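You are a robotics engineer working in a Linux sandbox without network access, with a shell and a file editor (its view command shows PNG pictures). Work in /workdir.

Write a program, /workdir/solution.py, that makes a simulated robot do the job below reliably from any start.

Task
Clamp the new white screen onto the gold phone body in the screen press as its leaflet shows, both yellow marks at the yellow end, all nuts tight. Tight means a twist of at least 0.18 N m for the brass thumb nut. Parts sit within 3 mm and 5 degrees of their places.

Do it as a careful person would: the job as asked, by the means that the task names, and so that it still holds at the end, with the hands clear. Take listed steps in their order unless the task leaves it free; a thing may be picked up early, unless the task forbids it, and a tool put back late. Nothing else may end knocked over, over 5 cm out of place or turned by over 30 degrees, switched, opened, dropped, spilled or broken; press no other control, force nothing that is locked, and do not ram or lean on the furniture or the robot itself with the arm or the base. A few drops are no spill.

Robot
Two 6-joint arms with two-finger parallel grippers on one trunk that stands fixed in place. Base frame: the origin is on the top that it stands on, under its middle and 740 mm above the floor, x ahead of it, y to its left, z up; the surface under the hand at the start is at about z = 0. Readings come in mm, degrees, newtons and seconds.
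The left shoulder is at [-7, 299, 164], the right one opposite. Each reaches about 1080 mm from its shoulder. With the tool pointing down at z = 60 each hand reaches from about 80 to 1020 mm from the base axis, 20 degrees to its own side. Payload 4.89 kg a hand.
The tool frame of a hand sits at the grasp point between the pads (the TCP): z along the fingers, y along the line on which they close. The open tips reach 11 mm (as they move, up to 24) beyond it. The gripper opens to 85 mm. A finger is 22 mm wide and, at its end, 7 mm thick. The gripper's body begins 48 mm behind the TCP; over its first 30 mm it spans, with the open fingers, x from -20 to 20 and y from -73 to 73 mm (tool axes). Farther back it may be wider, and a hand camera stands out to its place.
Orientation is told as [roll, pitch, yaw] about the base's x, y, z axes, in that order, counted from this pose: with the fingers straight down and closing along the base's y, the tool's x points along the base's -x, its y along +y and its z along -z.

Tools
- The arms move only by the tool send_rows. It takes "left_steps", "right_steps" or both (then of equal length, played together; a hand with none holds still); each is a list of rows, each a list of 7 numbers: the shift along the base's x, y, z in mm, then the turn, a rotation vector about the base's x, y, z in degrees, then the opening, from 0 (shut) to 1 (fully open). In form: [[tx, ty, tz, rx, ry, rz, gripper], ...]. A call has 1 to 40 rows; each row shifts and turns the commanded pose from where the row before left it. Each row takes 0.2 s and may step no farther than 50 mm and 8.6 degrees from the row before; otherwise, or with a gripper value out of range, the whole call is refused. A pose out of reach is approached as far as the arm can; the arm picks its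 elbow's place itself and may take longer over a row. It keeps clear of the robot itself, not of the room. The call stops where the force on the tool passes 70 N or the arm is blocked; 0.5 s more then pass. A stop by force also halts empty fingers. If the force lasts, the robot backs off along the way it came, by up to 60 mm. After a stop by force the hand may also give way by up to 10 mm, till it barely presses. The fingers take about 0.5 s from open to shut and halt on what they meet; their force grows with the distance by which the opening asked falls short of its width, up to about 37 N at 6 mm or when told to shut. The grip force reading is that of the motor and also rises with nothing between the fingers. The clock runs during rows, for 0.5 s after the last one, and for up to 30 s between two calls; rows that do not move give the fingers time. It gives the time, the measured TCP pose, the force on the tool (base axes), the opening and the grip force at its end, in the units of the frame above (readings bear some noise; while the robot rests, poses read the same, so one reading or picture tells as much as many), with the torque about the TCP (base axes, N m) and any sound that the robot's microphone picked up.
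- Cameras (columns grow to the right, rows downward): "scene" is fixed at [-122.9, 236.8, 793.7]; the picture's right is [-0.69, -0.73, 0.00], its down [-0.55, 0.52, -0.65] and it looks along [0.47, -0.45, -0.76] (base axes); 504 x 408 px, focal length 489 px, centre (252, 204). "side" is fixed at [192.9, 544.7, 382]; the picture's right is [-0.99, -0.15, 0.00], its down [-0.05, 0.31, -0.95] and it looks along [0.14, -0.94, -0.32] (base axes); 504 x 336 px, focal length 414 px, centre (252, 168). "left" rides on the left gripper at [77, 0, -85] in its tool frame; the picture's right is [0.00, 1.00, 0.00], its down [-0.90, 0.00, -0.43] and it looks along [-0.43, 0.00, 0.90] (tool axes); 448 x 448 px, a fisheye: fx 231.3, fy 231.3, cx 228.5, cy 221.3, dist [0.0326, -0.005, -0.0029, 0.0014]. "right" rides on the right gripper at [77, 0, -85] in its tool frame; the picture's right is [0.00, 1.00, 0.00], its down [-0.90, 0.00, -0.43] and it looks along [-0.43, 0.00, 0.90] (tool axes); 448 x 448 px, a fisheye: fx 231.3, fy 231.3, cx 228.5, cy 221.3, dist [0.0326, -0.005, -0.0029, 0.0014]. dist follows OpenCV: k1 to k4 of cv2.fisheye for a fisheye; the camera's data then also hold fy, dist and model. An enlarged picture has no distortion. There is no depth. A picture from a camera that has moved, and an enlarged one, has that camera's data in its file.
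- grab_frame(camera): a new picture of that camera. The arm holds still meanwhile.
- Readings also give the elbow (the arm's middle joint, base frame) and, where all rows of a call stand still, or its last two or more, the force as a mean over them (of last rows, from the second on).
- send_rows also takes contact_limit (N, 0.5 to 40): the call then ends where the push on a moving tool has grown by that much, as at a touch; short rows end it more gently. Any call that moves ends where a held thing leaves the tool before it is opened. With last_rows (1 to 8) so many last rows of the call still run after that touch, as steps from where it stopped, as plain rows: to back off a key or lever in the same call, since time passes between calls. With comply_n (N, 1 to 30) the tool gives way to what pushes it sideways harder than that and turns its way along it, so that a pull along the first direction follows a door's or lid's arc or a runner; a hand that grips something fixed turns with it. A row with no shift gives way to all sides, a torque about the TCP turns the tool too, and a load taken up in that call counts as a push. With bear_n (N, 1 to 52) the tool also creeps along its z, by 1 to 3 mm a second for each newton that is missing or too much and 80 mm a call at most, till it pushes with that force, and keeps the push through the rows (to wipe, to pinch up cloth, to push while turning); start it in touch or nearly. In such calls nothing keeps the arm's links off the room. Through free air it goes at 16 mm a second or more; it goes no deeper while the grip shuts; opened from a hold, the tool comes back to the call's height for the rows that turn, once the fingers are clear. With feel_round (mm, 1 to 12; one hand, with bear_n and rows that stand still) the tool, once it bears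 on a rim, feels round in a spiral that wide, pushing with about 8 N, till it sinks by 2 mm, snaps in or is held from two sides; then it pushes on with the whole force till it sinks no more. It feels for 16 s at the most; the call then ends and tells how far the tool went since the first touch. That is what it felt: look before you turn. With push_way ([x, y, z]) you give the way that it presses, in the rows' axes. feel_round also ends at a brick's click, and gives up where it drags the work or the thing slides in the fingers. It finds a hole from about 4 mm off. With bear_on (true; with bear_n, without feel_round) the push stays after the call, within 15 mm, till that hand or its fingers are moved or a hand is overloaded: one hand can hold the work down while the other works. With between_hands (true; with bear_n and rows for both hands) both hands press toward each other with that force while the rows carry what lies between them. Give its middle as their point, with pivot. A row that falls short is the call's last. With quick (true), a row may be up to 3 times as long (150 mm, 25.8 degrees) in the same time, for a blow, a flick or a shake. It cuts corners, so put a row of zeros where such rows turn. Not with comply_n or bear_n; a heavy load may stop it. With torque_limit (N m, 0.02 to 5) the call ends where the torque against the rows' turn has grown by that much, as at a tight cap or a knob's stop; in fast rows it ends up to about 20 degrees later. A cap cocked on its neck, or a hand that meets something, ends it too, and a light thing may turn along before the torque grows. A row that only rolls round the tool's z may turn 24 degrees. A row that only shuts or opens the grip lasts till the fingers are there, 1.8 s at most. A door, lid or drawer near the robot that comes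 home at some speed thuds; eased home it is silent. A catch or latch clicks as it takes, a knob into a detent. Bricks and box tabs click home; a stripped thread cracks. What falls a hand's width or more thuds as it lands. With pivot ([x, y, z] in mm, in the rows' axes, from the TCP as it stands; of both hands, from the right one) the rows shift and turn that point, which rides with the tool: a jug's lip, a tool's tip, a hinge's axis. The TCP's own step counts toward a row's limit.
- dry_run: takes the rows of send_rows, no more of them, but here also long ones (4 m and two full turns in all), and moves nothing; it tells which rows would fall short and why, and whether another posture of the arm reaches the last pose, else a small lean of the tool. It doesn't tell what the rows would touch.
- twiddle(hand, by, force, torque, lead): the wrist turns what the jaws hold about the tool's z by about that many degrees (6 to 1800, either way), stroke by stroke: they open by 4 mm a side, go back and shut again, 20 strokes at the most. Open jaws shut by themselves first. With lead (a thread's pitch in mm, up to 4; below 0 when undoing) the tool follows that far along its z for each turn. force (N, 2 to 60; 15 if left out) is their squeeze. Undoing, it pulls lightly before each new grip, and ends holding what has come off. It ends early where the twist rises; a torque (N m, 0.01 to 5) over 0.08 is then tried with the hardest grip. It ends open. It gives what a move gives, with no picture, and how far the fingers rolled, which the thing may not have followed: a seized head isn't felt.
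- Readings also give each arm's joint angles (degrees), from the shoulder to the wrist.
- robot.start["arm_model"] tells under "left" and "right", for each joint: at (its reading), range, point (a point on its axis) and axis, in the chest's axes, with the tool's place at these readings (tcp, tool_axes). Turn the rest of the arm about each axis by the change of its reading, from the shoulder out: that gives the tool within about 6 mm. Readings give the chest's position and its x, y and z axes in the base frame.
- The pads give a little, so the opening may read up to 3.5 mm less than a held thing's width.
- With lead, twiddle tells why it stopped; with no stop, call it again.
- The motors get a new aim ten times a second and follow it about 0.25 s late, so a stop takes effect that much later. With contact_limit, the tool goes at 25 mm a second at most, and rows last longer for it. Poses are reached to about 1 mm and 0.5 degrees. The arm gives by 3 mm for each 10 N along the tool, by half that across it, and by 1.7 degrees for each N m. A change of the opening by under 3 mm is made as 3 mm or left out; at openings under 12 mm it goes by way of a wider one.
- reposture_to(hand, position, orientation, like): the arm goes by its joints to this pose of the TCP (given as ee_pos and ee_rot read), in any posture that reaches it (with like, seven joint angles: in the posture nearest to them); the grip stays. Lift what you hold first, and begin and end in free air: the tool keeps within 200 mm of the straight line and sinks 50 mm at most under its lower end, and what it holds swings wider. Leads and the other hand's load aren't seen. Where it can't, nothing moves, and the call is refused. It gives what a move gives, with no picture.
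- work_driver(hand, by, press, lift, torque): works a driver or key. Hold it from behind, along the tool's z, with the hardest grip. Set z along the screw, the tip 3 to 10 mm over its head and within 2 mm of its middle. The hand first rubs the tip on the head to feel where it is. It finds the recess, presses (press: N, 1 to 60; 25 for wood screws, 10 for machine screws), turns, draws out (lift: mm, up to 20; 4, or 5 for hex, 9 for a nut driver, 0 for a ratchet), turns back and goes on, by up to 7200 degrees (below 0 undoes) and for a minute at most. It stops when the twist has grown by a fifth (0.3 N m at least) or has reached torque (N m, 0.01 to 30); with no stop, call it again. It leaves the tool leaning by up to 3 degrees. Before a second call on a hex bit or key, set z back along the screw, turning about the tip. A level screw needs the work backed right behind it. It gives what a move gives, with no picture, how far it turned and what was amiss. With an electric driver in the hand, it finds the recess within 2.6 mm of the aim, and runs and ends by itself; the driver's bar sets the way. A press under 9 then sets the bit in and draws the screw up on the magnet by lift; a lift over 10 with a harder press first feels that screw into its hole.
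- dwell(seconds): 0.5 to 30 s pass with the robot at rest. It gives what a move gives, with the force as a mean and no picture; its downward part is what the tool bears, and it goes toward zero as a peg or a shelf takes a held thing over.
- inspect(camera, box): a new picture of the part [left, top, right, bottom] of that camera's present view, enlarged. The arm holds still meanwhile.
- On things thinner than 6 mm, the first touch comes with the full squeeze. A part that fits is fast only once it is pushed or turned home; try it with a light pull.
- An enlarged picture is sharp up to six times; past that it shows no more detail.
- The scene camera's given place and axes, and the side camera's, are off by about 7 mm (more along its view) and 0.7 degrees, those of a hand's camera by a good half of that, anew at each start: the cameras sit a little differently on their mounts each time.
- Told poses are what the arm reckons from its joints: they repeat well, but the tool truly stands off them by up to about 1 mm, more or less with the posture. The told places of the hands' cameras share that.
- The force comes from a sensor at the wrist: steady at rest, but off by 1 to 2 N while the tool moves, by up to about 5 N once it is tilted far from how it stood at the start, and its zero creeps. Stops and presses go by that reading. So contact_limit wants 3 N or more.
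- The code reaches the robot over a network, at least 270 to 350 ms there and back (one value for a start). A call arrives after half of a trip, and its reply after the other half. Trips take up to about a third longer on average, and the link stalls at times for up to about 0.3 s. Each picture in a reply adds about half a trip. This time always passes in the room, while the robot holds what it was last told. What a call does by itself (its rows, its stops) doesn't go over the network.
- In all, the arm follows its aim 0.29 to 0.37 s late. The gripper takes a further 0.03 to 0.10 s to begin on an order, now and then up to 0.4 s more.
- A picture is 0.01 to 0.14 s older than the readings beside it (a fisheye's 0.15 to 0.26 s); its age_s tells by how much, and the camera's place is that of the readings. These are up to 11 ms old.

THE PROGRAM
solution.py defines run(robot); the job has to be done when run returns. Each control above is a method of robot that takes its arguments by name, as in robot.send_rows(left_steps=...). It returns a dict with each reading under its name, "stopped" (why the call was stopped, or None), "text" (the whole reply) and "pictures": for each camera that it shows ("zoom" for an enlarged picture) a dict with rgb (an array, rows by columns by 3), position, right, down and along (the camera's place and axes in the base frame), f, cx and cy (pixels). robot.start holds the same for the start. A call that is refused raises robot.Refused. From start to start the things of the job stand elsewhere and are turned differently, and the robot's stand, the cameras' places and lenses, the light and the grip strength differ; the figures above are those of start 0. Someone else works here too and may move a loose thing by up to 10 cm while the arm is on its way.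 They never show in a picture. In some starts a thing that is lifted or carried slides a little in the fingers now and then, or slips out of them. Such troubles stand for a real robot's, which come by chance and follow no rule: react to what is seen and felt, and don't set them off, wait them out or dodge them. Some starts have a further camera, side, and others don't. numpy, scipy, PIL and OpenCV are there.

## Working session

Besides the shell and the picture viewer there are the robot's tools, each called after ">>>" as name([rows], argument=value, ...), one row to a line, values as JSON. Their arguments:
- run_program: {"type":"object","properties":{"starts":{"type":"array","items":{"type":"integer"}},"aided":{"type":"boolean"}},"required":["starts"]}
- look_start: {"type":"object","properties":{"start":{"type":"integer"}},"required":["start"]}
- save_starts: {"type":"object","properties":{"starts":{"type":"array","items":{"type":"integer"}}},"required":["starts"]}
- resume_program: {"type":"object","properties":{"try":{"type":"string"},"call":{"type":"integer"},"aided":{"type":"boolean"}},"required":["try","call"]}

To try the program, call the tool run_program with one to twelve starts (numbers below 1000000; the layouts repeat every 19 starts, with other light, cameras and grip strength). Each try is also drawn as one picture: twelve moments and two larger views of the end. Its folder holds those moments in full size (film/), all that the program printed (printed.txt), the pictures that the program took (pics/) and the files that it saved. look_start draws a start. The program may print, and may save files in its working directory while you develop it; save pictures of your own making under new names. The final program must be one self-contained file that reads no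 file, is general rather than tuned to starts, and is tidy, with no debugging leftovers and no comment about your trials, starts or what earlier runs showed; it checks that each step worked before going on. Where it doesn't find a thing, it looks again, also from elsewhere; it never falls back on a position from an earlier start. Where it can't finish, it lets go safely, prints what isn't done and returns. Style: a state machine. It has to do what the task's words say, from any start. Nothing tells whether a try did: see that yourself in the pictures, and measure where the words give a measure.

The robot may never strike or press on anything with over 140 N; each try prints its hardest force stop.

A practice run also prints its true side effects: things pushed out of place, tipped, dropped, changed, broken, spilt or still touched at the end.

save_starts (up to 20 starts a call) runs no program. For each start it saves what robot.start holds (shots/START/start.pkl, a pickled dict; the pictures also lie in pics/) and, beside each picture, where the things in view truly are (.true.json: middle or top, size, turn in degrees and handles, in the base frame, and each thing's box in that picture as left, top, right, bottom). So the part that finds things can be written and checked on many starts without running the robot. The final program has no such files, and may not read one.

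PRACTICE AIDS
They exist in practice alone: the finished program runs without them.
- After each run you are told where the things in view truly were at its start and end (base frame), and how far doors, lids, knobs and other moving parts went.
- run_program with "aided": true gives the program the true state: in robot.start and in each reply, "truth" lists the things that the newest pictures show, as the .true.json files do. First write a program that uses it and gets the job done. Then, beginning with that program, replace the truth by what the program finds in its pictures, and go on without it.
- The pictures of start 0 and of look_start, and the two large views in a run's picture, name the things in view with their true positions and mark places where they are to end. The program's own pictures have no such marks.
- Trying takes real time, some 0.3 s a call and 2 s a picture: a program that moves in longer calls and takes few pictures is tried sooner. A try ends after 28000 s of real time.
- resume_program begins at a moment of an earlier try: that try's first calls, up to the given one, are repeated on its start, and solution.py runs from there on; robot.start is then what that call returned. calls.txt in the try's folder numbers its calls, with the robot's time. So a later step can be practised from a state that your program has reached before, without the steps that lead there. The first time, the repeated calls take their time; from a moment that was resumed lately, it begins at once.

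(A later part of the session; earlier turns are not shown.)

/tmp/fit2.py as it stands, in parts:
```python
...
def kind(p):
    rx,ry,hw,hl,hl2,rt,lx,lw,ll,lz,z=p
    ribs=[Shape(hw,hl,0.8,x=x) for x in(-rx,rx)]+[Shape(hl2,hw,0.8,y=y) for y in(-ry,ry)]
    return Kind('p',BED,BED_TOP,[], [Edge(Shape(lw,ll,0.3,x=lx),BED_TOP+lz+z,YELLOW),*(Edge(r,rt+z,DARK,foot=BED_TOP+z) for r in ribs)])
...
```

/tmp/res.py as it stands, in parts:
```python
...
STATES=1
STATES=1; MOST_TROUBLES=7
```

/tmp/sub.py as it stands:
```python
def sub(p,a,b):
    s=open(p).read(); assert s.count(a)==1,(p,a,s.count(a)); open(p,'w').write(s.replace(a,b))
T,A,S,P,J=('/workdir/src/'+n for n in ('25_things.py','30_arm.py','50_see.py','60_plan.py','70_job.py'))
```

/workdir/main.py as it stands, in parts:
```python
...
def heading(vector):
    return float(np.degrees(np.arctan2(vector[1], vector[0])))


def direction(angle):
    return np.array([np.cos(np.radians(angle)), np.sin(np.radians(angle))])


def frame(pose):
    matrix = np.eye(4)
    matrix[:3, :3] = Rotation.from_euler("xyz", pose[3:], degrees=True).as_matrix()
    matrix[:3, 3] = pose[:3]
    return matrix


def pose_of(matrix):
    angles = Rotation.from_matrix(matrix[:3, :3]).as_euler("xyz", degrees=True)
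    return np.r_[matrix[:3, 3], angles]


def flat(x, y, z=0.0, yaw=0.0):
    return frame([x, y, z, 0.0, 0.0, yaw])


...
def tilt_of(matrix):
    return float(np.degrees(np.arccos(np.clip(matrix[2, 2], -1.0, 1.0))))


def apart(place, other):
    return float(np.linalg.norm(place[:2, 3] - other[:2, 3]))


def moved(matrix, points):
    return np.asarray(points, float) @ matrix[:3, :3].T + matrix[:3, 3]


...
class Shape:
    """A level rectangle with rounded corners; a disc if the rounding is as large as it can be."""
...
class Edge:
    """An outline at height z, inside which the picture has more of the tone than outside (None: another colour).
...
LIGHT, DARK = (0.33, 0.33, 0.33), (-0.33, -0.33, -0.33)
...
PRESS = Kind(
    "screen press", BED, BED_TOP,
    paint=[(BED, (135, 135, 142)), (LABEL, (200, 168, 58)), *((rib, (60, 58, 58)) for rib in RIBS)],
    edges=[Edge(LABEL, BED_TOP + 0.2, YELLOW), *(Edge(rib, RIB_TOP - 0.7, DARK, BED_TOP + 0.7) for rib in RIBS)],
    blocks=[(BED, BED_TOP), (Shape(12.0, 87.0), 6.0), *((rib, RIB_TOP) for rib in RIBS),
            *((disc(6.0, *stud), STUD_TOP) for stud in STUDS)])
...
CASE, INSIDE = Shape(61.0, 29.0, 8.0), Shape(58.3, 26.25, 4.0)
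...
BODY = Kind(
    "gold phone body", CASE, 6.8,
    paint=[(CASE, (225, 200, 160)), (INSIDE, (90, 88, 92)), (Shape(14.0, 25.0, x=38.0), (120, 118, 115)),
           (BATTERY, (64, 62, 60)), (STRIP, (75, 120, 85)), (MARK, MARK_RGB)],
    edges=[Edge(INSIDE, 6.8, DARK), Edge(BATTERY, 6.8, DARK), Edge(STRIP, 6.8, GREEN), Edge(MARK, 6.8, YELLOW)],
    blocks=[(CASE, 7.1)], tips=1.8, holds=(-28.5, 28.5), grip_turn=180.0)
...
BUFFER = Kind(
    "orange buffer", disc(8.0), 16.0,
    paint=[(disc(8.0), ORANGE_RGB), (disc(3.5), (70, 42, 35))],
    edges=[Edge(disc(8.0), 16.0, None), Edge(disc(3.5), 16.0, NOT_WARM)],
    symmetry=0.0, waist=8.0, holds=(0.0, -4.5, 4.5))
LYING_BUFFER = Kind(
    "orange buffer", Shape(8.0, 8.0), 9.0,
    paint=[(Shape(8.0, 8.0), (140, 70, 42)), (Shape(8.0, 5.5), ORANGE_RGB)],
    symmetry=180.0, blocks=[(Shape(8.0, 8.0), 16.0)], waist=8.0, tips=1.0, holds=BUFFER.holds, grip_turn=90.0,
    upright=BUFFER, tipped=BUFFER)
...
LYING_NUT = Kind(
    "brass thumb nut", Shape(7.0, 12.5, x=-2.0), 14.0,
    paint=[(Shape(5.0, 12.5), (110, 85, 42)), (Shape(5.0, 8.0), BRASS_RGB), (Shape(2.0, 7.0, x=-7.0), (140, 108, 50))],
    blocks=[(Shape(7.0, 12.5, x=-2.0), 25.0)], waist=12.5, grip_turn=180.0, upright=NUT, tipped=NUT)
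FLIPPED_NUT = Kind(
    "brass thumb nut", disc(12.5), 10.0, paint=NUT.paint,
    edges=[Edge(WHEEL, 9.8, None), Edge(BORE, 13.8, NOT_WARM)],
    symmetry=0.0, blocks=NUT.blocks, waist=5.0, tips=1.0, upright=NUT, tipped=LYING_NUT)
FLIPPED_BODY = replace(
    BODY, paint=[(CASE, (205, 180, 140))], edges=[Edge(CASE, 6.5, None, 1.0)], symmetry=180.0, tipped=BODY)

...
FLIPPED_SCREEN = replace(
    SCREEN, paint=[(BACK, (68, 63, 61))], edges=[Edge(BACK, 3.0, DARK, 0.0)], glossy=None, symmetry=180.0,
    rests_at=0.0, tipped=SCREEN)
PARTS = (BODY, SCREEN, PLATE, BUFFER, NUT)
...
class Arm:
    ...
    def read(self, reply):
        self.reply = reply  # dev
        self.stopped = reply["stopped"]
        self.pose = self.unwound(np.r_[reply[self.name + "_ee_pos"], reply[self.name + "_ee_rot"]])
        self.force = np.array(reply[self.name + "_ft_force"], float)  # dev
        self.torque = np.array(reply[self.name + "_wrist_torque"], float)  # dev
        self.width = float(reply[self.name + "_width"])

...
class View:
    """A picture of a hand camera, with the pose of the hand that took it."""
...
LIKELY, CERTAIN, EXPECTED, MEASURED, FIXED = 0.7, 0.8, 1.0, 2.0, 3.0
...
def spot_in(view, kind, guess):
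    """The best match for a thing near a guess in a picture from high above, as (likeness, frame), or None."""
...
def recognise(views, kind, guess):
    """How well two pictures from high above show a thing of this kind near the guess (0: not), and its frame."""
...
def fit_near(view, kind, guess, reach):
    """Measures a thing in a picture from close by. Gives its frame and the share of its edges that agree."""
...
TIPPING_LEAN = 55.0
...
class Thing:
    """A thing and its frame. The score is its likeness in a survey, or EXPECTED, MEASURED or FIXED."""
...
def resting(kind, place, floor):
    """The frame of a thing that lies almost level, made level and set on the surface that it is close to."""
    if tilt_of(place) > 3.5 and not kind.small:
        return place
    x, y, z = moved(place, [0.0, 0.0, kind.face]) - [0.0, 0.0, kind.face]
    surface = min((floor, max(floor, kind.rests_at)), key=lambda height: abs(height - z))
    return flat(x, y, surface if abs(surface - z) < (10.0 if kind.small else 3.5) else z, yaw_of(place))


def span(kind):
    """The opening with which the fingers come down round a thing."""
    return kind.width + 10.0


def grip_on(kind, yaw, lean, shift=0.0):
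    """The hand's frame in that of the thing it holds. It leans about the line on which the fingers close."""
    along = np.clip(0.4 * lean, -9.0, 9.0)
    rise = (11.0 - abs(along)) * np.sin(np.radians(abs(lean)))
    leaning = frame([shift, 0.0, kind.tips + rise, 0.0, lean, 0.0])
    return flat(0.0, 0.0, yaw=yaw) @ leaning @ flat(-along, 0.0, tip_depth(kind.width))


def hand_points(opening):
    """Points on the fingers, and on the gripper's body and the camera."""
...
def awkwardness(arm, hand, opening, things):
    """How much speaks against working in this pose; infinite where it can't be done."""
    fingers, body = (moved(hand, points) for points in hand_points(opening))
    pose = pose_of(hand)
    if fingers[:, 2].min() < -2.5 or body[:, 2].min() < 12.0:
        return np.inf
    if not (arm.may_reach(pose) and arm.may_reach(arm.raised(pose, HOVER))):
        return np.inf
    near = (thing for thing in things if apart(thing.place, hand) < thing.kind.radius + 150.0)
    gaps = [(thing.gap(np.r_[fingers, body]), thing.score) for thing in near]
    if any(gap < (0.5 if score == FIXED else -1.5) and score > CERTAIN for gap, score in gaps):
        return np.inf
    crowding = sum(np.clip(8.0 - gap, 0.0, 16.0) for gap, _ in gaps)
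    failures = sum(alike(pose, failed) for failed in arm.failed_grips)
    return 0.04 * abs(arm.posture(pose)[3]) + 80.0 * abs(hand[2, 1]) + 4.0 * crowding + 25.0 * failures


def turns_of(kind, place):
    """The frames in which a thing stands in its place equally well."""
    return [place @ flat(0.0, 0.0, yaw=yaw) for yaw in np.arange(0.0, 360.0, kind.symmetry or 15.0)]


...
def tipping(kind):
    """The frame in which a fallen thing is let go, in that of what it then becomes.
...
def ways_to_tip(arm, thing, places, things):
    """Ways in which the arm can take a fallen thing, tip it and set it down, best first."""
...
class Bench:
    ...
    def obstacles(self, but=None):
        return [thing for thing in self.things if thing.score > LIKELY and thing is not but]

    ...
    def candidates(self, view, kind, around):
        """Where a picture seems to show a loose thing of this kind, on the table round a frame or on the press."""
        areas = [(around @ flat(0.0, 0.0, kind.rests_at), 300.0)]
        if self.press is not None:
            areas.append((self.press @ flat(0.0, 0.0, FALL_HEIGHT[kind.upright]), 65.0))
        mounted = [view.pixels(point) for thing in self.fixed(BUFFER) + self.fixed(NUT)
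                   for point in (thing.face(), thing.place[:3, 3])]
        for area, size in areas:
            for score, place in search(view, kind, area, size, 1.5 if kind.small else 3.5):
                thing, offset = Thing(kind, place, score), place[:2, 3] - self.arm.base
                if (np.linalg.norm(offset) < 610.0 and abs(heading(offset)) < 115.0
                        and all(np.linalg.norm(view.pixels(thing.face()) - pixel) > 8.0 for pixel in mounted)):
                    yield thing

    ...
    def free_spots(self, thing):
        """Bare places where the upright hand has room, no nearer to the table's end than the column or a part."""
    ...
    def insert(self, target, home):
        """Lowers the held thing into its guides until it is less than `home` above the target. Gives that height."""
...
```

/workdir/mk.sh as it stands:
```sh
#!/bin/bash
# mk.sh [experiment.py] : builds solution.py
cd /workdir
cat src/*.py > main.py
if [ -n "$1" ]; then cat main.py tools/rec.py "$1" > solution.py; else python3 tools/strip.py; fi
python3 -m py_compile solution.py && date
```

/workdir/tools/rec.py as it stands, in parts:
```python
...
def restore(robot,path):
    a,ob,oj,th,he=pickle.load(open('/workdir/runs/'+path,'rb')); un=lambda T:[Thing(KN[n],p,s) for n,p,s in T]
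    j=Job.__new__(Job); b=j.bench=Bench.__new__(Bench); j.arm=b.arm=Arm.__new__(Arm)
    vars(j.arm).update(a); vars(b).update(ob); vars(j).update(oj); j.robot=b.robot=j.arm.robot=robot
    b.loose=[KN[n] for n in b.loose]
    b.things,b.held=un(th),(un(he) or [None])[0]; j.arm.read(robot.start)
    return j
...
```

View /tmp/a.png

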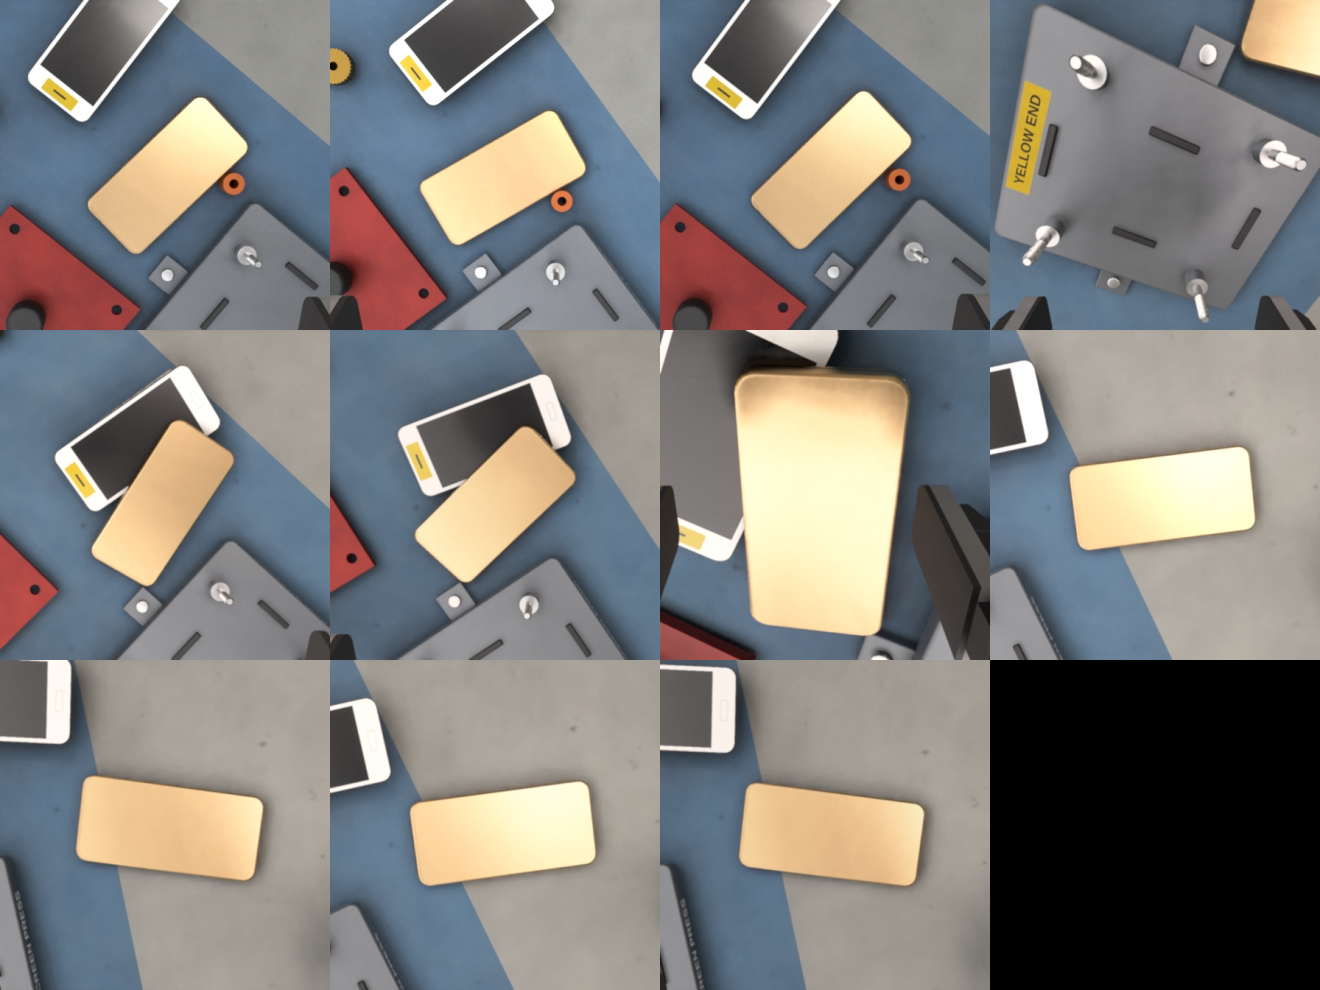

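```bash
cd /workdir && cat > /tmp/lib.py <<'E'
import sys,pickle,glob,re,numpy as np
exec(open('/workdir/main.py').read()+open('/workdir/tools/rec.py').read())
class R: pass
def load(run,cp):
    st,log=pickle.load(open(f'/workdir/runs/{run}/log.pkl','rb')); r=R(); r.start=st
    return restore(r,f'{run}/cp_{cp}.pkl'),log
def views(run,cp):
    j,log=load(run,cp); arm=j.arm
    for i,(n,k,o) in enumerate(log):
        if 'right_ee_pos' in o: arm.read(o)
        if n in('grab_frame','inspect'):
            yield i,n,View(o['pictures']['right' if n=='grab_frame' else 'zoom'],arm),o.get('truth')
E
cat > /tmp/fb.py <<'E'
exec(open('/tmp/lib.py').read())
note=lambda *a:None
V2={i:v for i,n,v,t in views('052_start2',50) if i<100}; V0={i:v for i,n,v,t in views('052_start0',55) if i<130}
sets=[([V2[67],V2[69]],flat(297,-166,0,-7)),([V2[76],V2[78]],flat(297,-168,0,-7)),([V0[108],V0[110]],flat(160,-101,0,162)),([V0[117],V0[119]],flat(161,-102,0,162)),([V0[80],V0[82]],flat(287,-160,0,-170))]
for inset,z,tone,foot in [(0.3,6.8,LIGHT,None),(0.6,6.8,LIGHT,None),(0.9,7,LIGHT,None),(0.3,6.5,None,None),(0.6,6.8,None,None),(0.3,6.5,(0.7,0.3,-0.3),None),(0.6,6.8,(0.7,0.3,-0.3),None)]:
    k=replace(FLIPPED_BODY,paint=[(CASE,(250,215,160))],edges=[Edge(Shape(61-inset,29-inset,8),z,tone,foot)])
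    out=[]
    for vs,g in sets:
        l,p=recognise(vs,k,g); out.append((l,np.round(pose_of(p)[2:5],1).tolist() if p is not None else None))
    p,s=fit_near(V0[86],k,frame([287,-161,8.4,10,-4,-170.5]),6.0)
    print(inset,z,tone,out,np.round(pose_of(p),1).tolist(),round(s,2))
for c in [(205,180,140),(235,200,150),(250,215,160),(255,225,165),(245,205,140)]:
    k=replace(FLIPPED_BODY,paint=[(CASE,c)]); print(c,[round((spot_in(v,k,g) or [0])[0],2) for vs,g in sets for v in vs])
E
python3 /tmp/fb.py; cat > /tmp/tip.py <<'E'
exec(open('/tmp/lib.py').read())
j,log=load('052_start9',562); b=j.bench; arm=j.arm
print([(NK[t.kind],int(t.place[0,3]),int(t.place[1,3]),round(t.score,2)) for t in b.obstacles()])
for pl in (flat(370,-420,0,90),flat(162,-154,0,159)):
    t=Thing(LYING_BUFFER,pl,MEASURED); b.things=[x for x in b.things if x.kind is not LYING_BUFFER or x.score<1]
    others=[o for o in b.obstacles() if apart(o.place,pl)>12]
    sp=b.free_spots(t); print([(int(s[0,3]),int(s[1,3])) for s in sp[::2]])
    grip=grip_on(t.kind,0.,TIPPING_LEAN)
    print('take',[round(awkwardness(arm,s@grip,span(t.kind),others),1) for s in turns_of(t.kind,pl)],'put',[round(awkwardness(arm,s@tipping(t.kind)@grip,span(t.kind),others),1) for s in sp])
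    print([round(w.cost,1) for w in ways_to_tip(arm,t,sp,others)])
print([ (i,o['text'][:150]) for i,(n,k,o) in enumerate(log) if n=='dry_run' and 400<i<470])
E
python3 /tmp/tip.py
```

```text
0.3 6.8 (0.33, 0.33, 0.33) [(1.0, [-5.1, -3.0, -2.1]), (1.0, [-4.9, -3.4, -2.0]), (1.0, [0.5, 7.3, 3.2]), (1.0, [-1.1, 6.3, 1.5]), (1.0, [7.0, 9.9, -2.7])] [288.1, -160.9, 8.3, 9.6, -4.1, -170.3] 0.97
0.6 6.8 (0.33, 0.33, 0.33) [(1.0, [-3.1, -0.6, -2.5]), (1.0, [-3.2, -0.9, -2.4]), (1.0, [1.7, 5.2, 2.1]), (1.0, [0.4, 3.8, 0.1]), (1.0, [7.6, 8.0, -2.9])] [287.2, -160.8, 9.6, 9.7, -4.4, -170.4] 0.97
0.9 7 (0.33, 0.33, 0.33) [(1.0, [-1.9, 3.0, -1.8]), (1.0, [-1.7, 4.2, -1.5]), (1.0, [2.8, 1.9, 0.7]), (1.0, [1.8, 1.0, 0.2]), (1.0, [8.5, 6.4, -3.1])] [286.2, -160.6, 10.7, 9.8, -4.8, -170.5] 0.92
0.3 6.5 None [(1.0, [-4.7, -3.0, -2.2]), (1.0, [-4.5, -3.4, -2.0]), (1.0, [0.8, 7.3, 3.2]), (1.0, [-0.8, 6.2, 1.5]), (1.0, [7.3, 9.8, -2.8])] [288.1, -160.8, 8.6, 9.6, -4.1, -170.3] 0.98
0.6 6.8 None [(1.0, [-3.0, -0.5, -2.5]), (1.0, [-3.1, -0.8, -2.4]), (1.0, [1.7, 5.1, 2.1]), (1.0, [0.5, 3.7, 0.1]), (1.0, [7.7, 8.0, -2.8])] [287.1, -160.7, 9.7, 9.7, -4.5, -170.4] 0.98
0.3 6.5 (0.7, 0.3, -0.3) [(1.0, [-4.2, -2.6, -2.3]), (1.0, [-4.1, -2.9, -2.1]), (1.0, [1.0, 6.9, 2.9]), (1.0, [-0.6, 5.8, 1.3]), (1.0, [7.5, 9.6, -2.7])] [287.9, -160.7, 8.9, 9.7, -4.3, -170.3] 0.94
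0.6 6.8 (0.7, 0.3, -0.3) [(1.0, [-2.8, 0.3, -2.4]), (1.0, [-2.9, -0.0, -2.4]), (1.0, [2.0, 4.6, 1.8]), (1.0, [0.7, 3.1, 0.0]), (1.0, [8.2, 8.0, -2.3])] [286.9, -160.7, 10.0, 9.7, -4.6, -170.5] 0.95
(205, 180, 140) [0.65, 0.76, 0.66, 0.79, 0.51, 0.82, 0.56, 0.82, 0.69, 0.65]
(235, 200, 150) [0.7, 0.82, 0.72, 0.85, 0.54, 0.84, 0.59, 0.84, 0.75, 0.71]
(250, 215, 160) [0.72, 0.83, 0.74, 0.86, 0.55, 0.84, 0.61, 0.84, 0.76, 0.73]
(255, 225, 165) [0.74, 0.85, 0.75, 0.88, 0.59, 0.86, 0.64, 0.87, 0.78, 0.76]
(245, 205, 140) [0.71, 0.82, 0.73, 0.86, 0.51, 0.81, 0.57, 0.82, 0.75, 0.7]
[('PRESS', 306, 10, 3.0), ('BODY', 306, 10, 3.0), ('REST', 240, -221, 3.0), ('PLATE', 306, 10, 3.0), ('NUT', 436, -351, 0.9), ('NUT', 306, -428, 0.9), ('NUT', 374, -316, 0.9), ('NUT', 309, -336, 0.86), ('LYING_BUFFER', 174, -399, 0.83), ('LYING_BUFFER', 59, -106, 0.81), ('LYING_BUFFER', 128, -321, 0.8), ('LYING_BUFFER', 162, -153, 1.0)]
[(162, -153), (119, -141), (370, -420)]
take [np.float64(2.7), np.float64(0.9)] put [inf, inf, inf, inf, inf, inf]
[]
[(162, -153), (119, -141), (370, -420)]
take [np.float64(2.6), np.float64(0.8)] put [inf, inf, inf, inf, inf, inf]
[]
[(407, 'every row is in reach'), (430, 'every row is in reach'), (452, 'every row is in reach')]
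```

```bash
cd /workdir && grep -c 'rearrange orange buffer True True' runs/052_start*/notes.txt runs/038_start*/notes.txt | tr '\n' ' '; grep -c 'rearrange brass thumb nut True True' runs/052_start*/notes.txt | tr '\n' ' '; cat > /tmp/tip2.py <<'E'
exec(open('/tmp/lib.py').read())
j,log=load('052_start9',562); b=j.bench; arm=j.arm
for k in (LYING_BUFFER,LYING_NUT,FLIPPED_NUT,FLIPPED_SCREEN,FLIPPED_BODY):
    grip=grip_on(k,0.0,TIPPING_LEAN,max(0.0,k.shape.half[0]-20.0))
    for tag,m in (('take',np.eye(4)),('put',tipping(k))):
        f,bd=(moved(m@grip,p) for p in hand_points(span(k)))
        print(NK[k],tag,round(f[:,2].min(),1),round(bd[:,2].min(),1),np.round(pose_of(m@grip),0))
    ok={}
    for r in (265,285,310,335):
        ok[r]=''.join(str(sum(awkwardness(arm,flat(*arm.base+r*direction(a),0,a+y)@tipping(k)@grip,span(k),[])<np.inf for y in(90,270))) for a in range(-30,81,10))
    print(ok)
E
python3 /tmp/tip2.py
```

```text
runs/052_start0/notes.txt:0 runs/052_start1/notes.txt:0 runs/052_start13/notes.txt:0 runs/052_start15/notes.txt:0 runs/052_start2/notes.txt:0 runs/052_start6/notes.txt:0 runs/052_start8/notes.txt:0 runs/052_start9/notes.txt:0 runs/038_start10/notes.txt:0 runs/038_start12/notes.txt:0 runs/038_start14/notes.txt:0 runs/038_start18/notes.txt:0 runs/038_start3/notes.txt:1 runs/038_start4/notes.txt:1 runs/038_start5/notes.txt:0 runs/038_start7/notes.txt:1 runs/052_start0/notes.txt:0 runs/052_start1/notes.txt:0 runs/052_start13/notes.txt:0 runs/052_start15/notes.txt:0 runs/052_start2/notes.txt:0 runs/052_start6/notes.txt:2 runs/052_start8/notes.txt:0 runs/052_start9/notes.txt:0 LYING_BUFFER take 1.2 25.9 [15.  0. 24.  0. 55.  0.]
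LYING_BUFFER put -3.2 31.3 [-16.   0.  23.   0. -35.   0.]
{265: '000000000000', 285: '000000000000', 310: '000000000000', 335: '000000000000'}
LYING_NUT take 3.0 27.2 [14.  0. 25.  0. 55.  0.]
LYING_NUT put -1.8 32.1 [-13.   0.  23.   0. -35.   0.]
{265: '222222222222', 285: '222222222222', 310: '222222222222', 335: '222222222222'}
FLIPPED_NUT take 1.5 25.7 [14.  0. 24.  0. 55.  0.]
FLIPPED_NUT put 1.7 35.6 [-19.   0.  27.   0. -35.   0.]
{265: '222222222222', 285: '222222222222', 310: '222222222222', 335: '222222222222'}
FLIPPED_SCREEN take 0.1 21.1 [51.  0. 19.  0. 55.  0.]
FLIPPED_SCREEN put 71.8 35.9 [ -7.   0.  90.   0. -63.   0.]
{265: '222222222222', 285: '222222222222', 310: '222222222222', 335: '222222222222'}
FLIPPED_BODY take 3.2 23.8 [52.  0. 22.  0. 55.  0.]
FLIPPED_BODY put 74.9 38.7 [ -5.   0.  92.   0. -63.   0.]
{265: '222222222222', 285: '222222222222', 310: '222222222222', 335: '222222222222'}
```

```bash
cd /workdir && python3 - <<'E'
import sys; sys.path.insert(0,'/tmp')
from sub import *
sub(P,"fingers[:, 2].min() < -2.5","fingers[:, 2].min() < -4.0")
sub(T,"""    BODY, paint=[(CASE, (205, 180, 140))], edges=[Edge(CASE, 6.5, None, 1.0)], symmetry=180.0, tipped=BODY)""",
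"""    BODY, paint=[(CASE, (255, 225, 165))], edges=[Edge(Shape(60.25, 28.25, 8.0), 6.9, LIGHT)], symmetry=180.0,
    tipped=BODY)""")
sub(P,"""    if tilt_of(place) > 3.5 and not kind.small:
        return place
    x, y, z = moved(place, [0.0, 0.0, kind.face]) - [0.0, 0.0, kind.face]
""","""    x, y, z = moved(place, [0.0, 0.0, kind.face]) - [0.0, 0.0, kind.face]
    if tilt_of(place) > 3.5 and not kind.small and not -10.0 < z - floor < 3.0:
        return place
""")
sub(P,"(10.0 if kind.small else 3.5) else z","(10.0 if kind.small or z < floor else 3.5) else z")
sub(J,"np.linalg.norm(offset) < 610.0","np.linalg.norm(offset) < 710.0")
E
./mk.sh /tmp/res.py; cat > /tmp/far.py <<'E'
exec(open('/tmp/lib.py').read())
from multiprocessing import Pool
def job(run):
    cps=sorted(int(re.findall(r'cp_(\d+)',f)[0]) for f in glob.glob(f'/workdir/runs/{run}/cp_*.pkl'))
    last=run=='052_start15'
    j,log=load(run,cps[-1] if last else cps[0]); b=j.bench
    V=[(i,v) for i,n,v,t in views(run,cps[0]) if n=='grab_frame']; V=V[-13:] if last else V[:4]
    out=[]
    for i,v in V:
        off=v.hand[:2,3]-j.arm.base; r,a=np.linalg.norm(off),heading(off)
        for k in ([BUFFER,LYING_BUFFER] if last else list(PARTS)+[PRESS,LYING_BUFFER,LYING_NUT,FLIPPED_BODY,FLIPPED_SCREEN]):
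            if k is PRESS: keep,b.press=b.press,None
            for t in b.candidates(v,k,flat(*j.arm.base+(r-70)*direction(a),0,a)):
                far=np.linalg.norm(t.place[:2,3]-j.arm.base)>610
                if t.score>0.68 and (far or k is FLIPPED_BODY): out.append(f'{NK[k]}:{t.score:.2f}@{t.place[0,3]:.0f},{t.place[1,3]:.0f}')
            if k is PRESS: b.press=keep
    return run,out
runs=[d.split('/')[-1] for d in sorted(glob.glob('/workdir/runs/052_start*')+glob.glob('/workdir/runs/038_start*'))]
with Pool(4) as p:
    for r,o in p.imap(job,runs): print(r,*o[:12])
E
time python3 /tmp/far.py
```

```text
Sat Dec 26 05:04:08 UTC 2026
038_start10
038_start12
038_start14
038_start18
038_start3
038_start4
038_start5
038_start7
052_start0
052_start1
052_start13
052_start15 BUFFER:0.81@481,69 LYING_BUFFER:0.87@485,72
052_start2
052_start6
052_start8 LYING_NUT:0.75@372,133 LYING_NUT:0.74@372,105 LYING_NUT:0.71@321,154 LYING_NUT:0.68@287,154
052_start9
real	4m23.796s
user	8m36.534s
sys	0m5.125s
```

```bash
cd /workdir && grep -E '^==|DROP' runs/052_start15/notes.txt | tr '\n' ';' | cut -c1-900; sed -i 's/^STATES=1; MOST_TROUBLES=7/STATES=1; MOST_TROUBLES=3/' /tmp/res.py; ./mk.sh /tmp/res.py
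```

```text
== lay_body call 28 t 63.0;== lay_body call 40 t 85.2;DROP BODY [384.0, -39.0, 60.0];== lay_body call 85 t 190.0;== lay_screen call 139 t 301.8;DROP SCREEN [337.0, -97.0, 115.0];== lay_screen call 162 t 341.7;== lay_plate call 219 t 470.7;DROP PLATE [403.0, -210.0, 115.0];== lay_plate call 244 t 512.2;== put_buffer call 301 t 624.2;DROP BUFFER [365.0, -42.0, 115.0];== put_buffer call 329 t 670.2;DROP BUFFER [405.0, 5.0, 98.0];== put_buffer call 367 t 746.0;== put_buffer call 416 t 845.7;== put_buffer call 440 t 889.8;== put_buffer call 474 t 951.0;== put_buffer call 536 t 1081.0;== put_buffer call 607 t 1238.3;== put_buffer call 678 t 1394.2;== put_buffer call 753 t 1553.1;== put_buffer call 824 t 1709.3;== put_buffer call 893 t 1858.0;== put_buffer call 966 t 2011.8;== put_buffer call 1037 t 2159.3;== put_buffer call 1110 t 2309.5;== put_buffer call 1185 t 2462.4;== put_buffer call 1256
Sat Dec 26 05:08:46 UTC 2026
```

>>> resume_program(try="052_start2", call=50, aided=true)

```text
start 2: the program ran to its end; ended at 315 s after 86 calls; force stops 0; side effects: none; picture: runs/053_start2/film.png
truly, at the start (base frame, mm): gold phone body middle [142.0, -171.0, 4.0], turned 178.0 degrees; new white screen middle [249.0, -267.0, 15.0], turned -89.0 degrees; red pressure plate middle [447.0, -181.0, 17.0], turned 0.0 degrees; orange buffer middle [428.0, -360.0, 8.0], turned 171.0 degrees; orange buffer middle [225.0, -330.0, 8.0], turned 120.0 degrees; orange buffer middle [467.0, -488.0, 8.0], turned -128.0 degrees; orange buffer middle [271.0, -126.0, 8.0], turned -57.0 degrees; brass thumb nut middle [348.0, -307.0, 7.0], turned 52.0 degrees; brass thumb nut middle [219.0, -440.0, 7.0], turned -93.0 degrees; brass thumb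 nut middle [443.0, -317.0, 7.0], turned -113.0 degrees; brass thumb nut middle [271.0, -397.0, 7.0], turned -170.0 degrees; folded orange t-shirt middle [270.0, -712.0, 29.0], turned -89.0 degrees; folded orange t-shirt middle [277.0, -709.0, 9.0], turned -91.0 degrees; screen press leaflet middle [619.0, -195.0, 133.0], turned -90.0 degrees; rear housing middle [356.0, 220.0, 14.0], turned -90.0 degrees; screen rest middle [249.0, -267.0, 7.0], turned -89.0 degrees
truly, at the end (base frame, mm): gold phone body middle [356.0, -40.0, 18.0], turned -90.0 degrees; new white screen middle [249.0, -267.0, 15.0], turned -89.0 degrees; red pressure plate middle [447.0, -181.0, 17.0], turned 0.0 degrees; orange buffer middle [428.0, -360.0, 8.0], turned 171.0 degrees; orange buffer middle [225.0, -330.0, 8.0], turned 120.0 degrees; orange buffer middle [467.0, -488.0, 8.0], turned -128.0 degrees; orange buffer middle [271.0, -125.0, 8.0], turned -58.0 degrees; brass thumb nut middle [348.0, -307.0, 7.0], turned 52.0 degrees; brass thumb nut middle [219.0, -440.0, 7.0], turned -93.0 degrees; brass thumb nut middle [443.0, -317.0, 7.0], turned -113.0 degrees; brass thumb nut middle [271.0, -397.0, 7.0], turned -170.0 degrees; rear housing middle [356.0, 220.0, 14.0], turned -90.0 degrees; screen press leaflet middle [619.0, -195.0, 133.0], turned -90.0 degrees; bar phone leaflet middle [620.0, 365.0, 133.0], turned -90.0 degrees; screen rest middle [249.0, -267.0, 7.0], turned -89.0 degrees; number keypad middle [416.0, 505.0, 3.0], turned -90.0 degrees
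('lay_body', '052_start2/cp_50.pkl')
rearrange gold phone body True False 18.51
rearrange gold phone body True True 5.56
ok
```

>>> resume_program(try="052_start0", call=55, aided=true)

```text
start 0: the program ran to its end; ended at 352 s after 107 calls; force stops 0; side effects: none; picture: runs/054_start0/film.png
truly, at the start (base frame, mm): gold phone body middle [184.0, -25.0, 4.0], turned 69.0 degrees; new white screen middle [262.0, -216.0, 15.0], turned -102.0 degrees; red pressure plate middle [445.0, -241.0, 17.0], turned -3.0 degrees; orange buffer middle [113.0, -260.0, 8.0], turned 50.0 degrees; orange buffer middle [301.0, -443.0, 8.0], turned -139.0 degrees; orange buffer middle [499.0, -448.0, 8.0], turned -133.0 degrees; orange buffer middle [198.0, -284.0, 8.0], turned -59.0 degrees; brass thumb nut middle [275.0, -348.0, 7.0], turned 87.0 degrees; brass thumb nut middle [371.0, -421.0, 7.0], turned 67.0 degrees; brass thumb nut middle [348.0, -336.0, 7.0], turned 21.0 degrees; brass thumb nut middle [427.0, -385.0, 7.0], turned -118.0 degrees; screen press leaflet middle [619.0, -195.0, 133.0], turned -90.0 degrees; folded orange t-shirt middle [270.0, -712.0, 29.0], turned -89.0 degrees; folded orange t-shirt middle [277.0, -709.0, 9.0], turned -91.0 degrees; rear housing middle [356.0, 220.0, 14.0], turned -90.0 degrees; bar phone leaflet middle [620.0, 365.0, 133.0], turned -90.0 degrees
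truly, at the end (base frame, mm): gold phone body middle [357.0, -40.0, 18.0], turned -90.0 degrees; new white screen middle [263.0, -207.0, 15.0], turned -103.0 degrees; red pressure plate middle [445.0, -241.0, 17.0], turned -3.0 degrees; orange buffer middle [113.0, -260.0, 8.0], turned 50.0 degrees; orange buffer middle [301.0, -443.0, 8.0], turned -139.0 degrees; orange buffer middle [499.0, -448.0, 8.0], turned -133.0 degrees; orange buffer middle [198.0, -284.0, 8.0], turned -59.0 degrees; brass thumb nut middle [275.0, -348.0, 7.0], turned 87.0 degrees; brass thumb nut middle [371.0, -421.0, 7.0], turned 67.0 degrees; brass thumb nut middle [348.0, -336.0, 7.0], turned 21.0 degrees; brass thumb nut middle [427.0, -385.0, 7.0], turned -118.0 degrees; rear housing middle [356.0, 220.0, 14.0], turned -90.0 degrees; screen rest middle [262.0, -216.0, 7.0], turned -102.0 degrees; screen press leaflet middle [619.0, -195.0, 133.0], turned -90.0 degrees; bar phone leaflet middle [620.0, 365.0, 133.0], turned -90.0 degrees; steel inner frame middle [416.0, 345.0, 4.0], turned -90.0 degrees
('lay_body', '052_start0/cp_55.pkl')
rearrange gold phone body True False 15.7
rearrange gold phone body True True 7.3
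ok
```

>>> resume_program(try="052_start9", call=362, aided=true)

```text
start 9: the program ran to its end; ended at 994 s after 63 calls; force stops 0; side effects: none; picture: runs/055_start9/film.png
truly, at the start (base frame, mm): gold phone body middle [249.0, -109.0, 4.0], turned -110.0 degrees; new white screen middle [239.0, -222.0, 15.0], turned -96.0 degrees; red pressure plate middle [395.0, -175.0, 17.0], turned 0.0 degrees; orange buffer middle [127.0, -323.0, 8.0], turned 0.0 degrees; orange buffer middle [210.0, -290.0, 8.0], turned 92.0 degrees; orange buffer middle [174.0, -400.0, 8.0], turned -154.0 degrees; orange buffer middle [58.0, -107.0, 8.0], turned -166.0 degrees; brass thumb nut middle [308.0, -338.0, 7.0], turned 84.0 degrees; brass thumb nut middle [304.0, -427.0, 7.0], turned -97.0 degrees; brass thumb nut middle [374.0, -317.0, 7.0], turned 122.0 degrees; brass thumb nut middle [437.0, -352.0, 7.0], turned 139.0 degrees; screen press leaflet middle [569.0, -145.0, 133.0], turned -90.0 degrees; folded orange t-shirt middle [220.0, -662.0, 29.0], turned -89.0 degrees; folded orange t-shirt middle [227.0, -659.0, 9.0], turned -91.0 degrees; screen rest middle [239.0, -222.0, 7.0], turned -96.0 degrees; rear housing middle [306.0, 270.0, 14.0], turned -90.0 degrees
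truly, at the end (base frame, mm): gold phone body middle [306.0, 10.0, 18.0], turned -90.0 degrees; new white screen middle [306.0, 10.0, 22.0], turned -90.0 degrees; red pressure plate middle [306.0, 11.0, 40.0], turned 90.0 degrees; orange buffer middle [127.0, -323.0, 8.0], turned 0.0 degrees; orange buffer middle [356.0, 57.0, 40.0], turned -56.0 degrees; orange buffer middle [174.0, -400.0, 8.0], turned -154.0 degrees; orange buffer middle [58.0, -107.0, 8.0], turned -166.0 degrees; brass thumb nut middle [308.0, -338.0, 7.0], turned 84.0 degrees; brass thumb nut middle [304.0, -427.0, 7.0], turned -97.0 degrees; brass thumb nut middle [374.0, -317.0, 7.0], turned 122.0 degrees; brass thumb nut middle [437.0, -352.0, 7.0], turned 139.0 degrees; rear housing middle [306.0, 270.0, 14.0], turned -90.0 degrees; screen press leaflet middle [569.0, -145.0, 133.0], turned -90.0 degrees; bar phone leaflet middle [570.0, 415.0, 133.0], turned -90.0 degrees; steel inner frame middle [366.0, 395.0, 4.0], turned -90.0 degrees; number keypad middle [366.0, 555.0, 3.0], turned -90.0 degrees
('put_buffer', '052_start9/cp_362.pkl')
rearrange orange buffer True True 4.55
ok
```

>>> resume_program(try="052_start15", call=474, aided=true)

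```text
start 15: the program ran to its end; ended at 1180 s after 112 calls; force stops 0; side effects: none; picture: runs/056_start15/film.png
truly, at the start (base frame, mm): gold phone body middle [275.0, -146.0, 4.0], turned -88.0 degrees; new white screen middle [292.0, -241.0, 15.0], turned -68.0 degrees; red pressure plate middle [447.0, -182.0, 17.0], turned -1.0 degrees; orange buffer middle [181.0, -263.0, 8.0], turned 65.0 degrees; orange buffer middle [488.0, -304.0, 8.0], turned 113.0 degrees; orange buffer middle [118.0, -304.0, 8.0], turned 168.0 degrees; orange buffer middle [189.0, -443.0, 8.0], turned -75.0 degrees; brass thumb nut middle [303.0, -320.0, 7.0], turned 98.0 degrees; brass thumb nut middle [336.0, -448.0, 7.0], turned 10.0 degrees; brass thumb nut middle [413.0, -344.0, 7.0], turned 63.0 degrees; brass thumb nut middle [458.0, -458.0, 7.0], turned 115.0 degrees; folded orange t-shirt middle [270.0, -712.0, 29.0], turned -89.0 degrees; folded orange t-shirt middle [277.0, -709.0, 9.0], turned -91.0 degrees; screen press leaflet middle [619.0, -195.0, 133.0], turned -90.0 degrees; rear housing middle [356.0, 220.0, 14.0], turned -90.0 degrees; screen rest middle [292.0, -241.0, 7.0], turned -68.0 degrees
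truly, at the end (base frame, mm): gold phone body middle [356.0, -40.0, 18.0], turned -90.0 degrees; new white screen middle [356.0, -40.0, 22.0], turned -90.0 degrees; red pressure plate middle [357.0, -41.0, 40.0], turned 90.0 degrees; orange buffer middle [306.0, -86.0, 40.0], turned 7.0 degrees; orange buffer middle [307.0, 6.0, 40.0], turned 10.0 degrees; orange buffer middle [407.0, -86.0, 40.0], turned 147.0 degrees; orange buffer middle [406.0, 7.0, 40.0], turned -24.0 degrees; brass thumb nut middle [303.0, -320.0, 7.0], turned 98.0 degrees; brass thumb nut middle [336.0, -448.0, 7.0], turned 10.0 degrees; brass thumb nut middle [413.0, -344.0, 7.0], turned 63.0 degrees; brass thumb nut middle [458.0, -458.0, 7.0], turned 115.0 degrees; rear housing middle [356.0, 220.0, 14.0], turned -90.0 degrees; screen rest middle [292.0, -241.0, 7.0], turned -68.0 degrees; bar phone leaflet middle [620.0, 365.0, 133.0], turned -90.0 degrees; number keypad middle [416.0, 505.0, 3.0], turned -90.0 degrees; steel inner frame middle [416.0, 345.0, 4.0], turned -90.0 degrees
('put_buffer', '052_start15/cp_474.pkl')
rearrange orange buffer True False 3.1
rearrange orange buffer True True 4.57
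ok
```

```bash
cd /workdir && sed -i 's/^SEED=3;/SEED=4;/' /tmp/chaos2.py && echo 'MOST_TROUBLES=8' >> /tmp/chaos2.py && ./mk.sh /tmp/chaos2.py && cp -r src /tmp/src_056
```

```text
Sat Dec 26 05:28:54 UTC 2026
```

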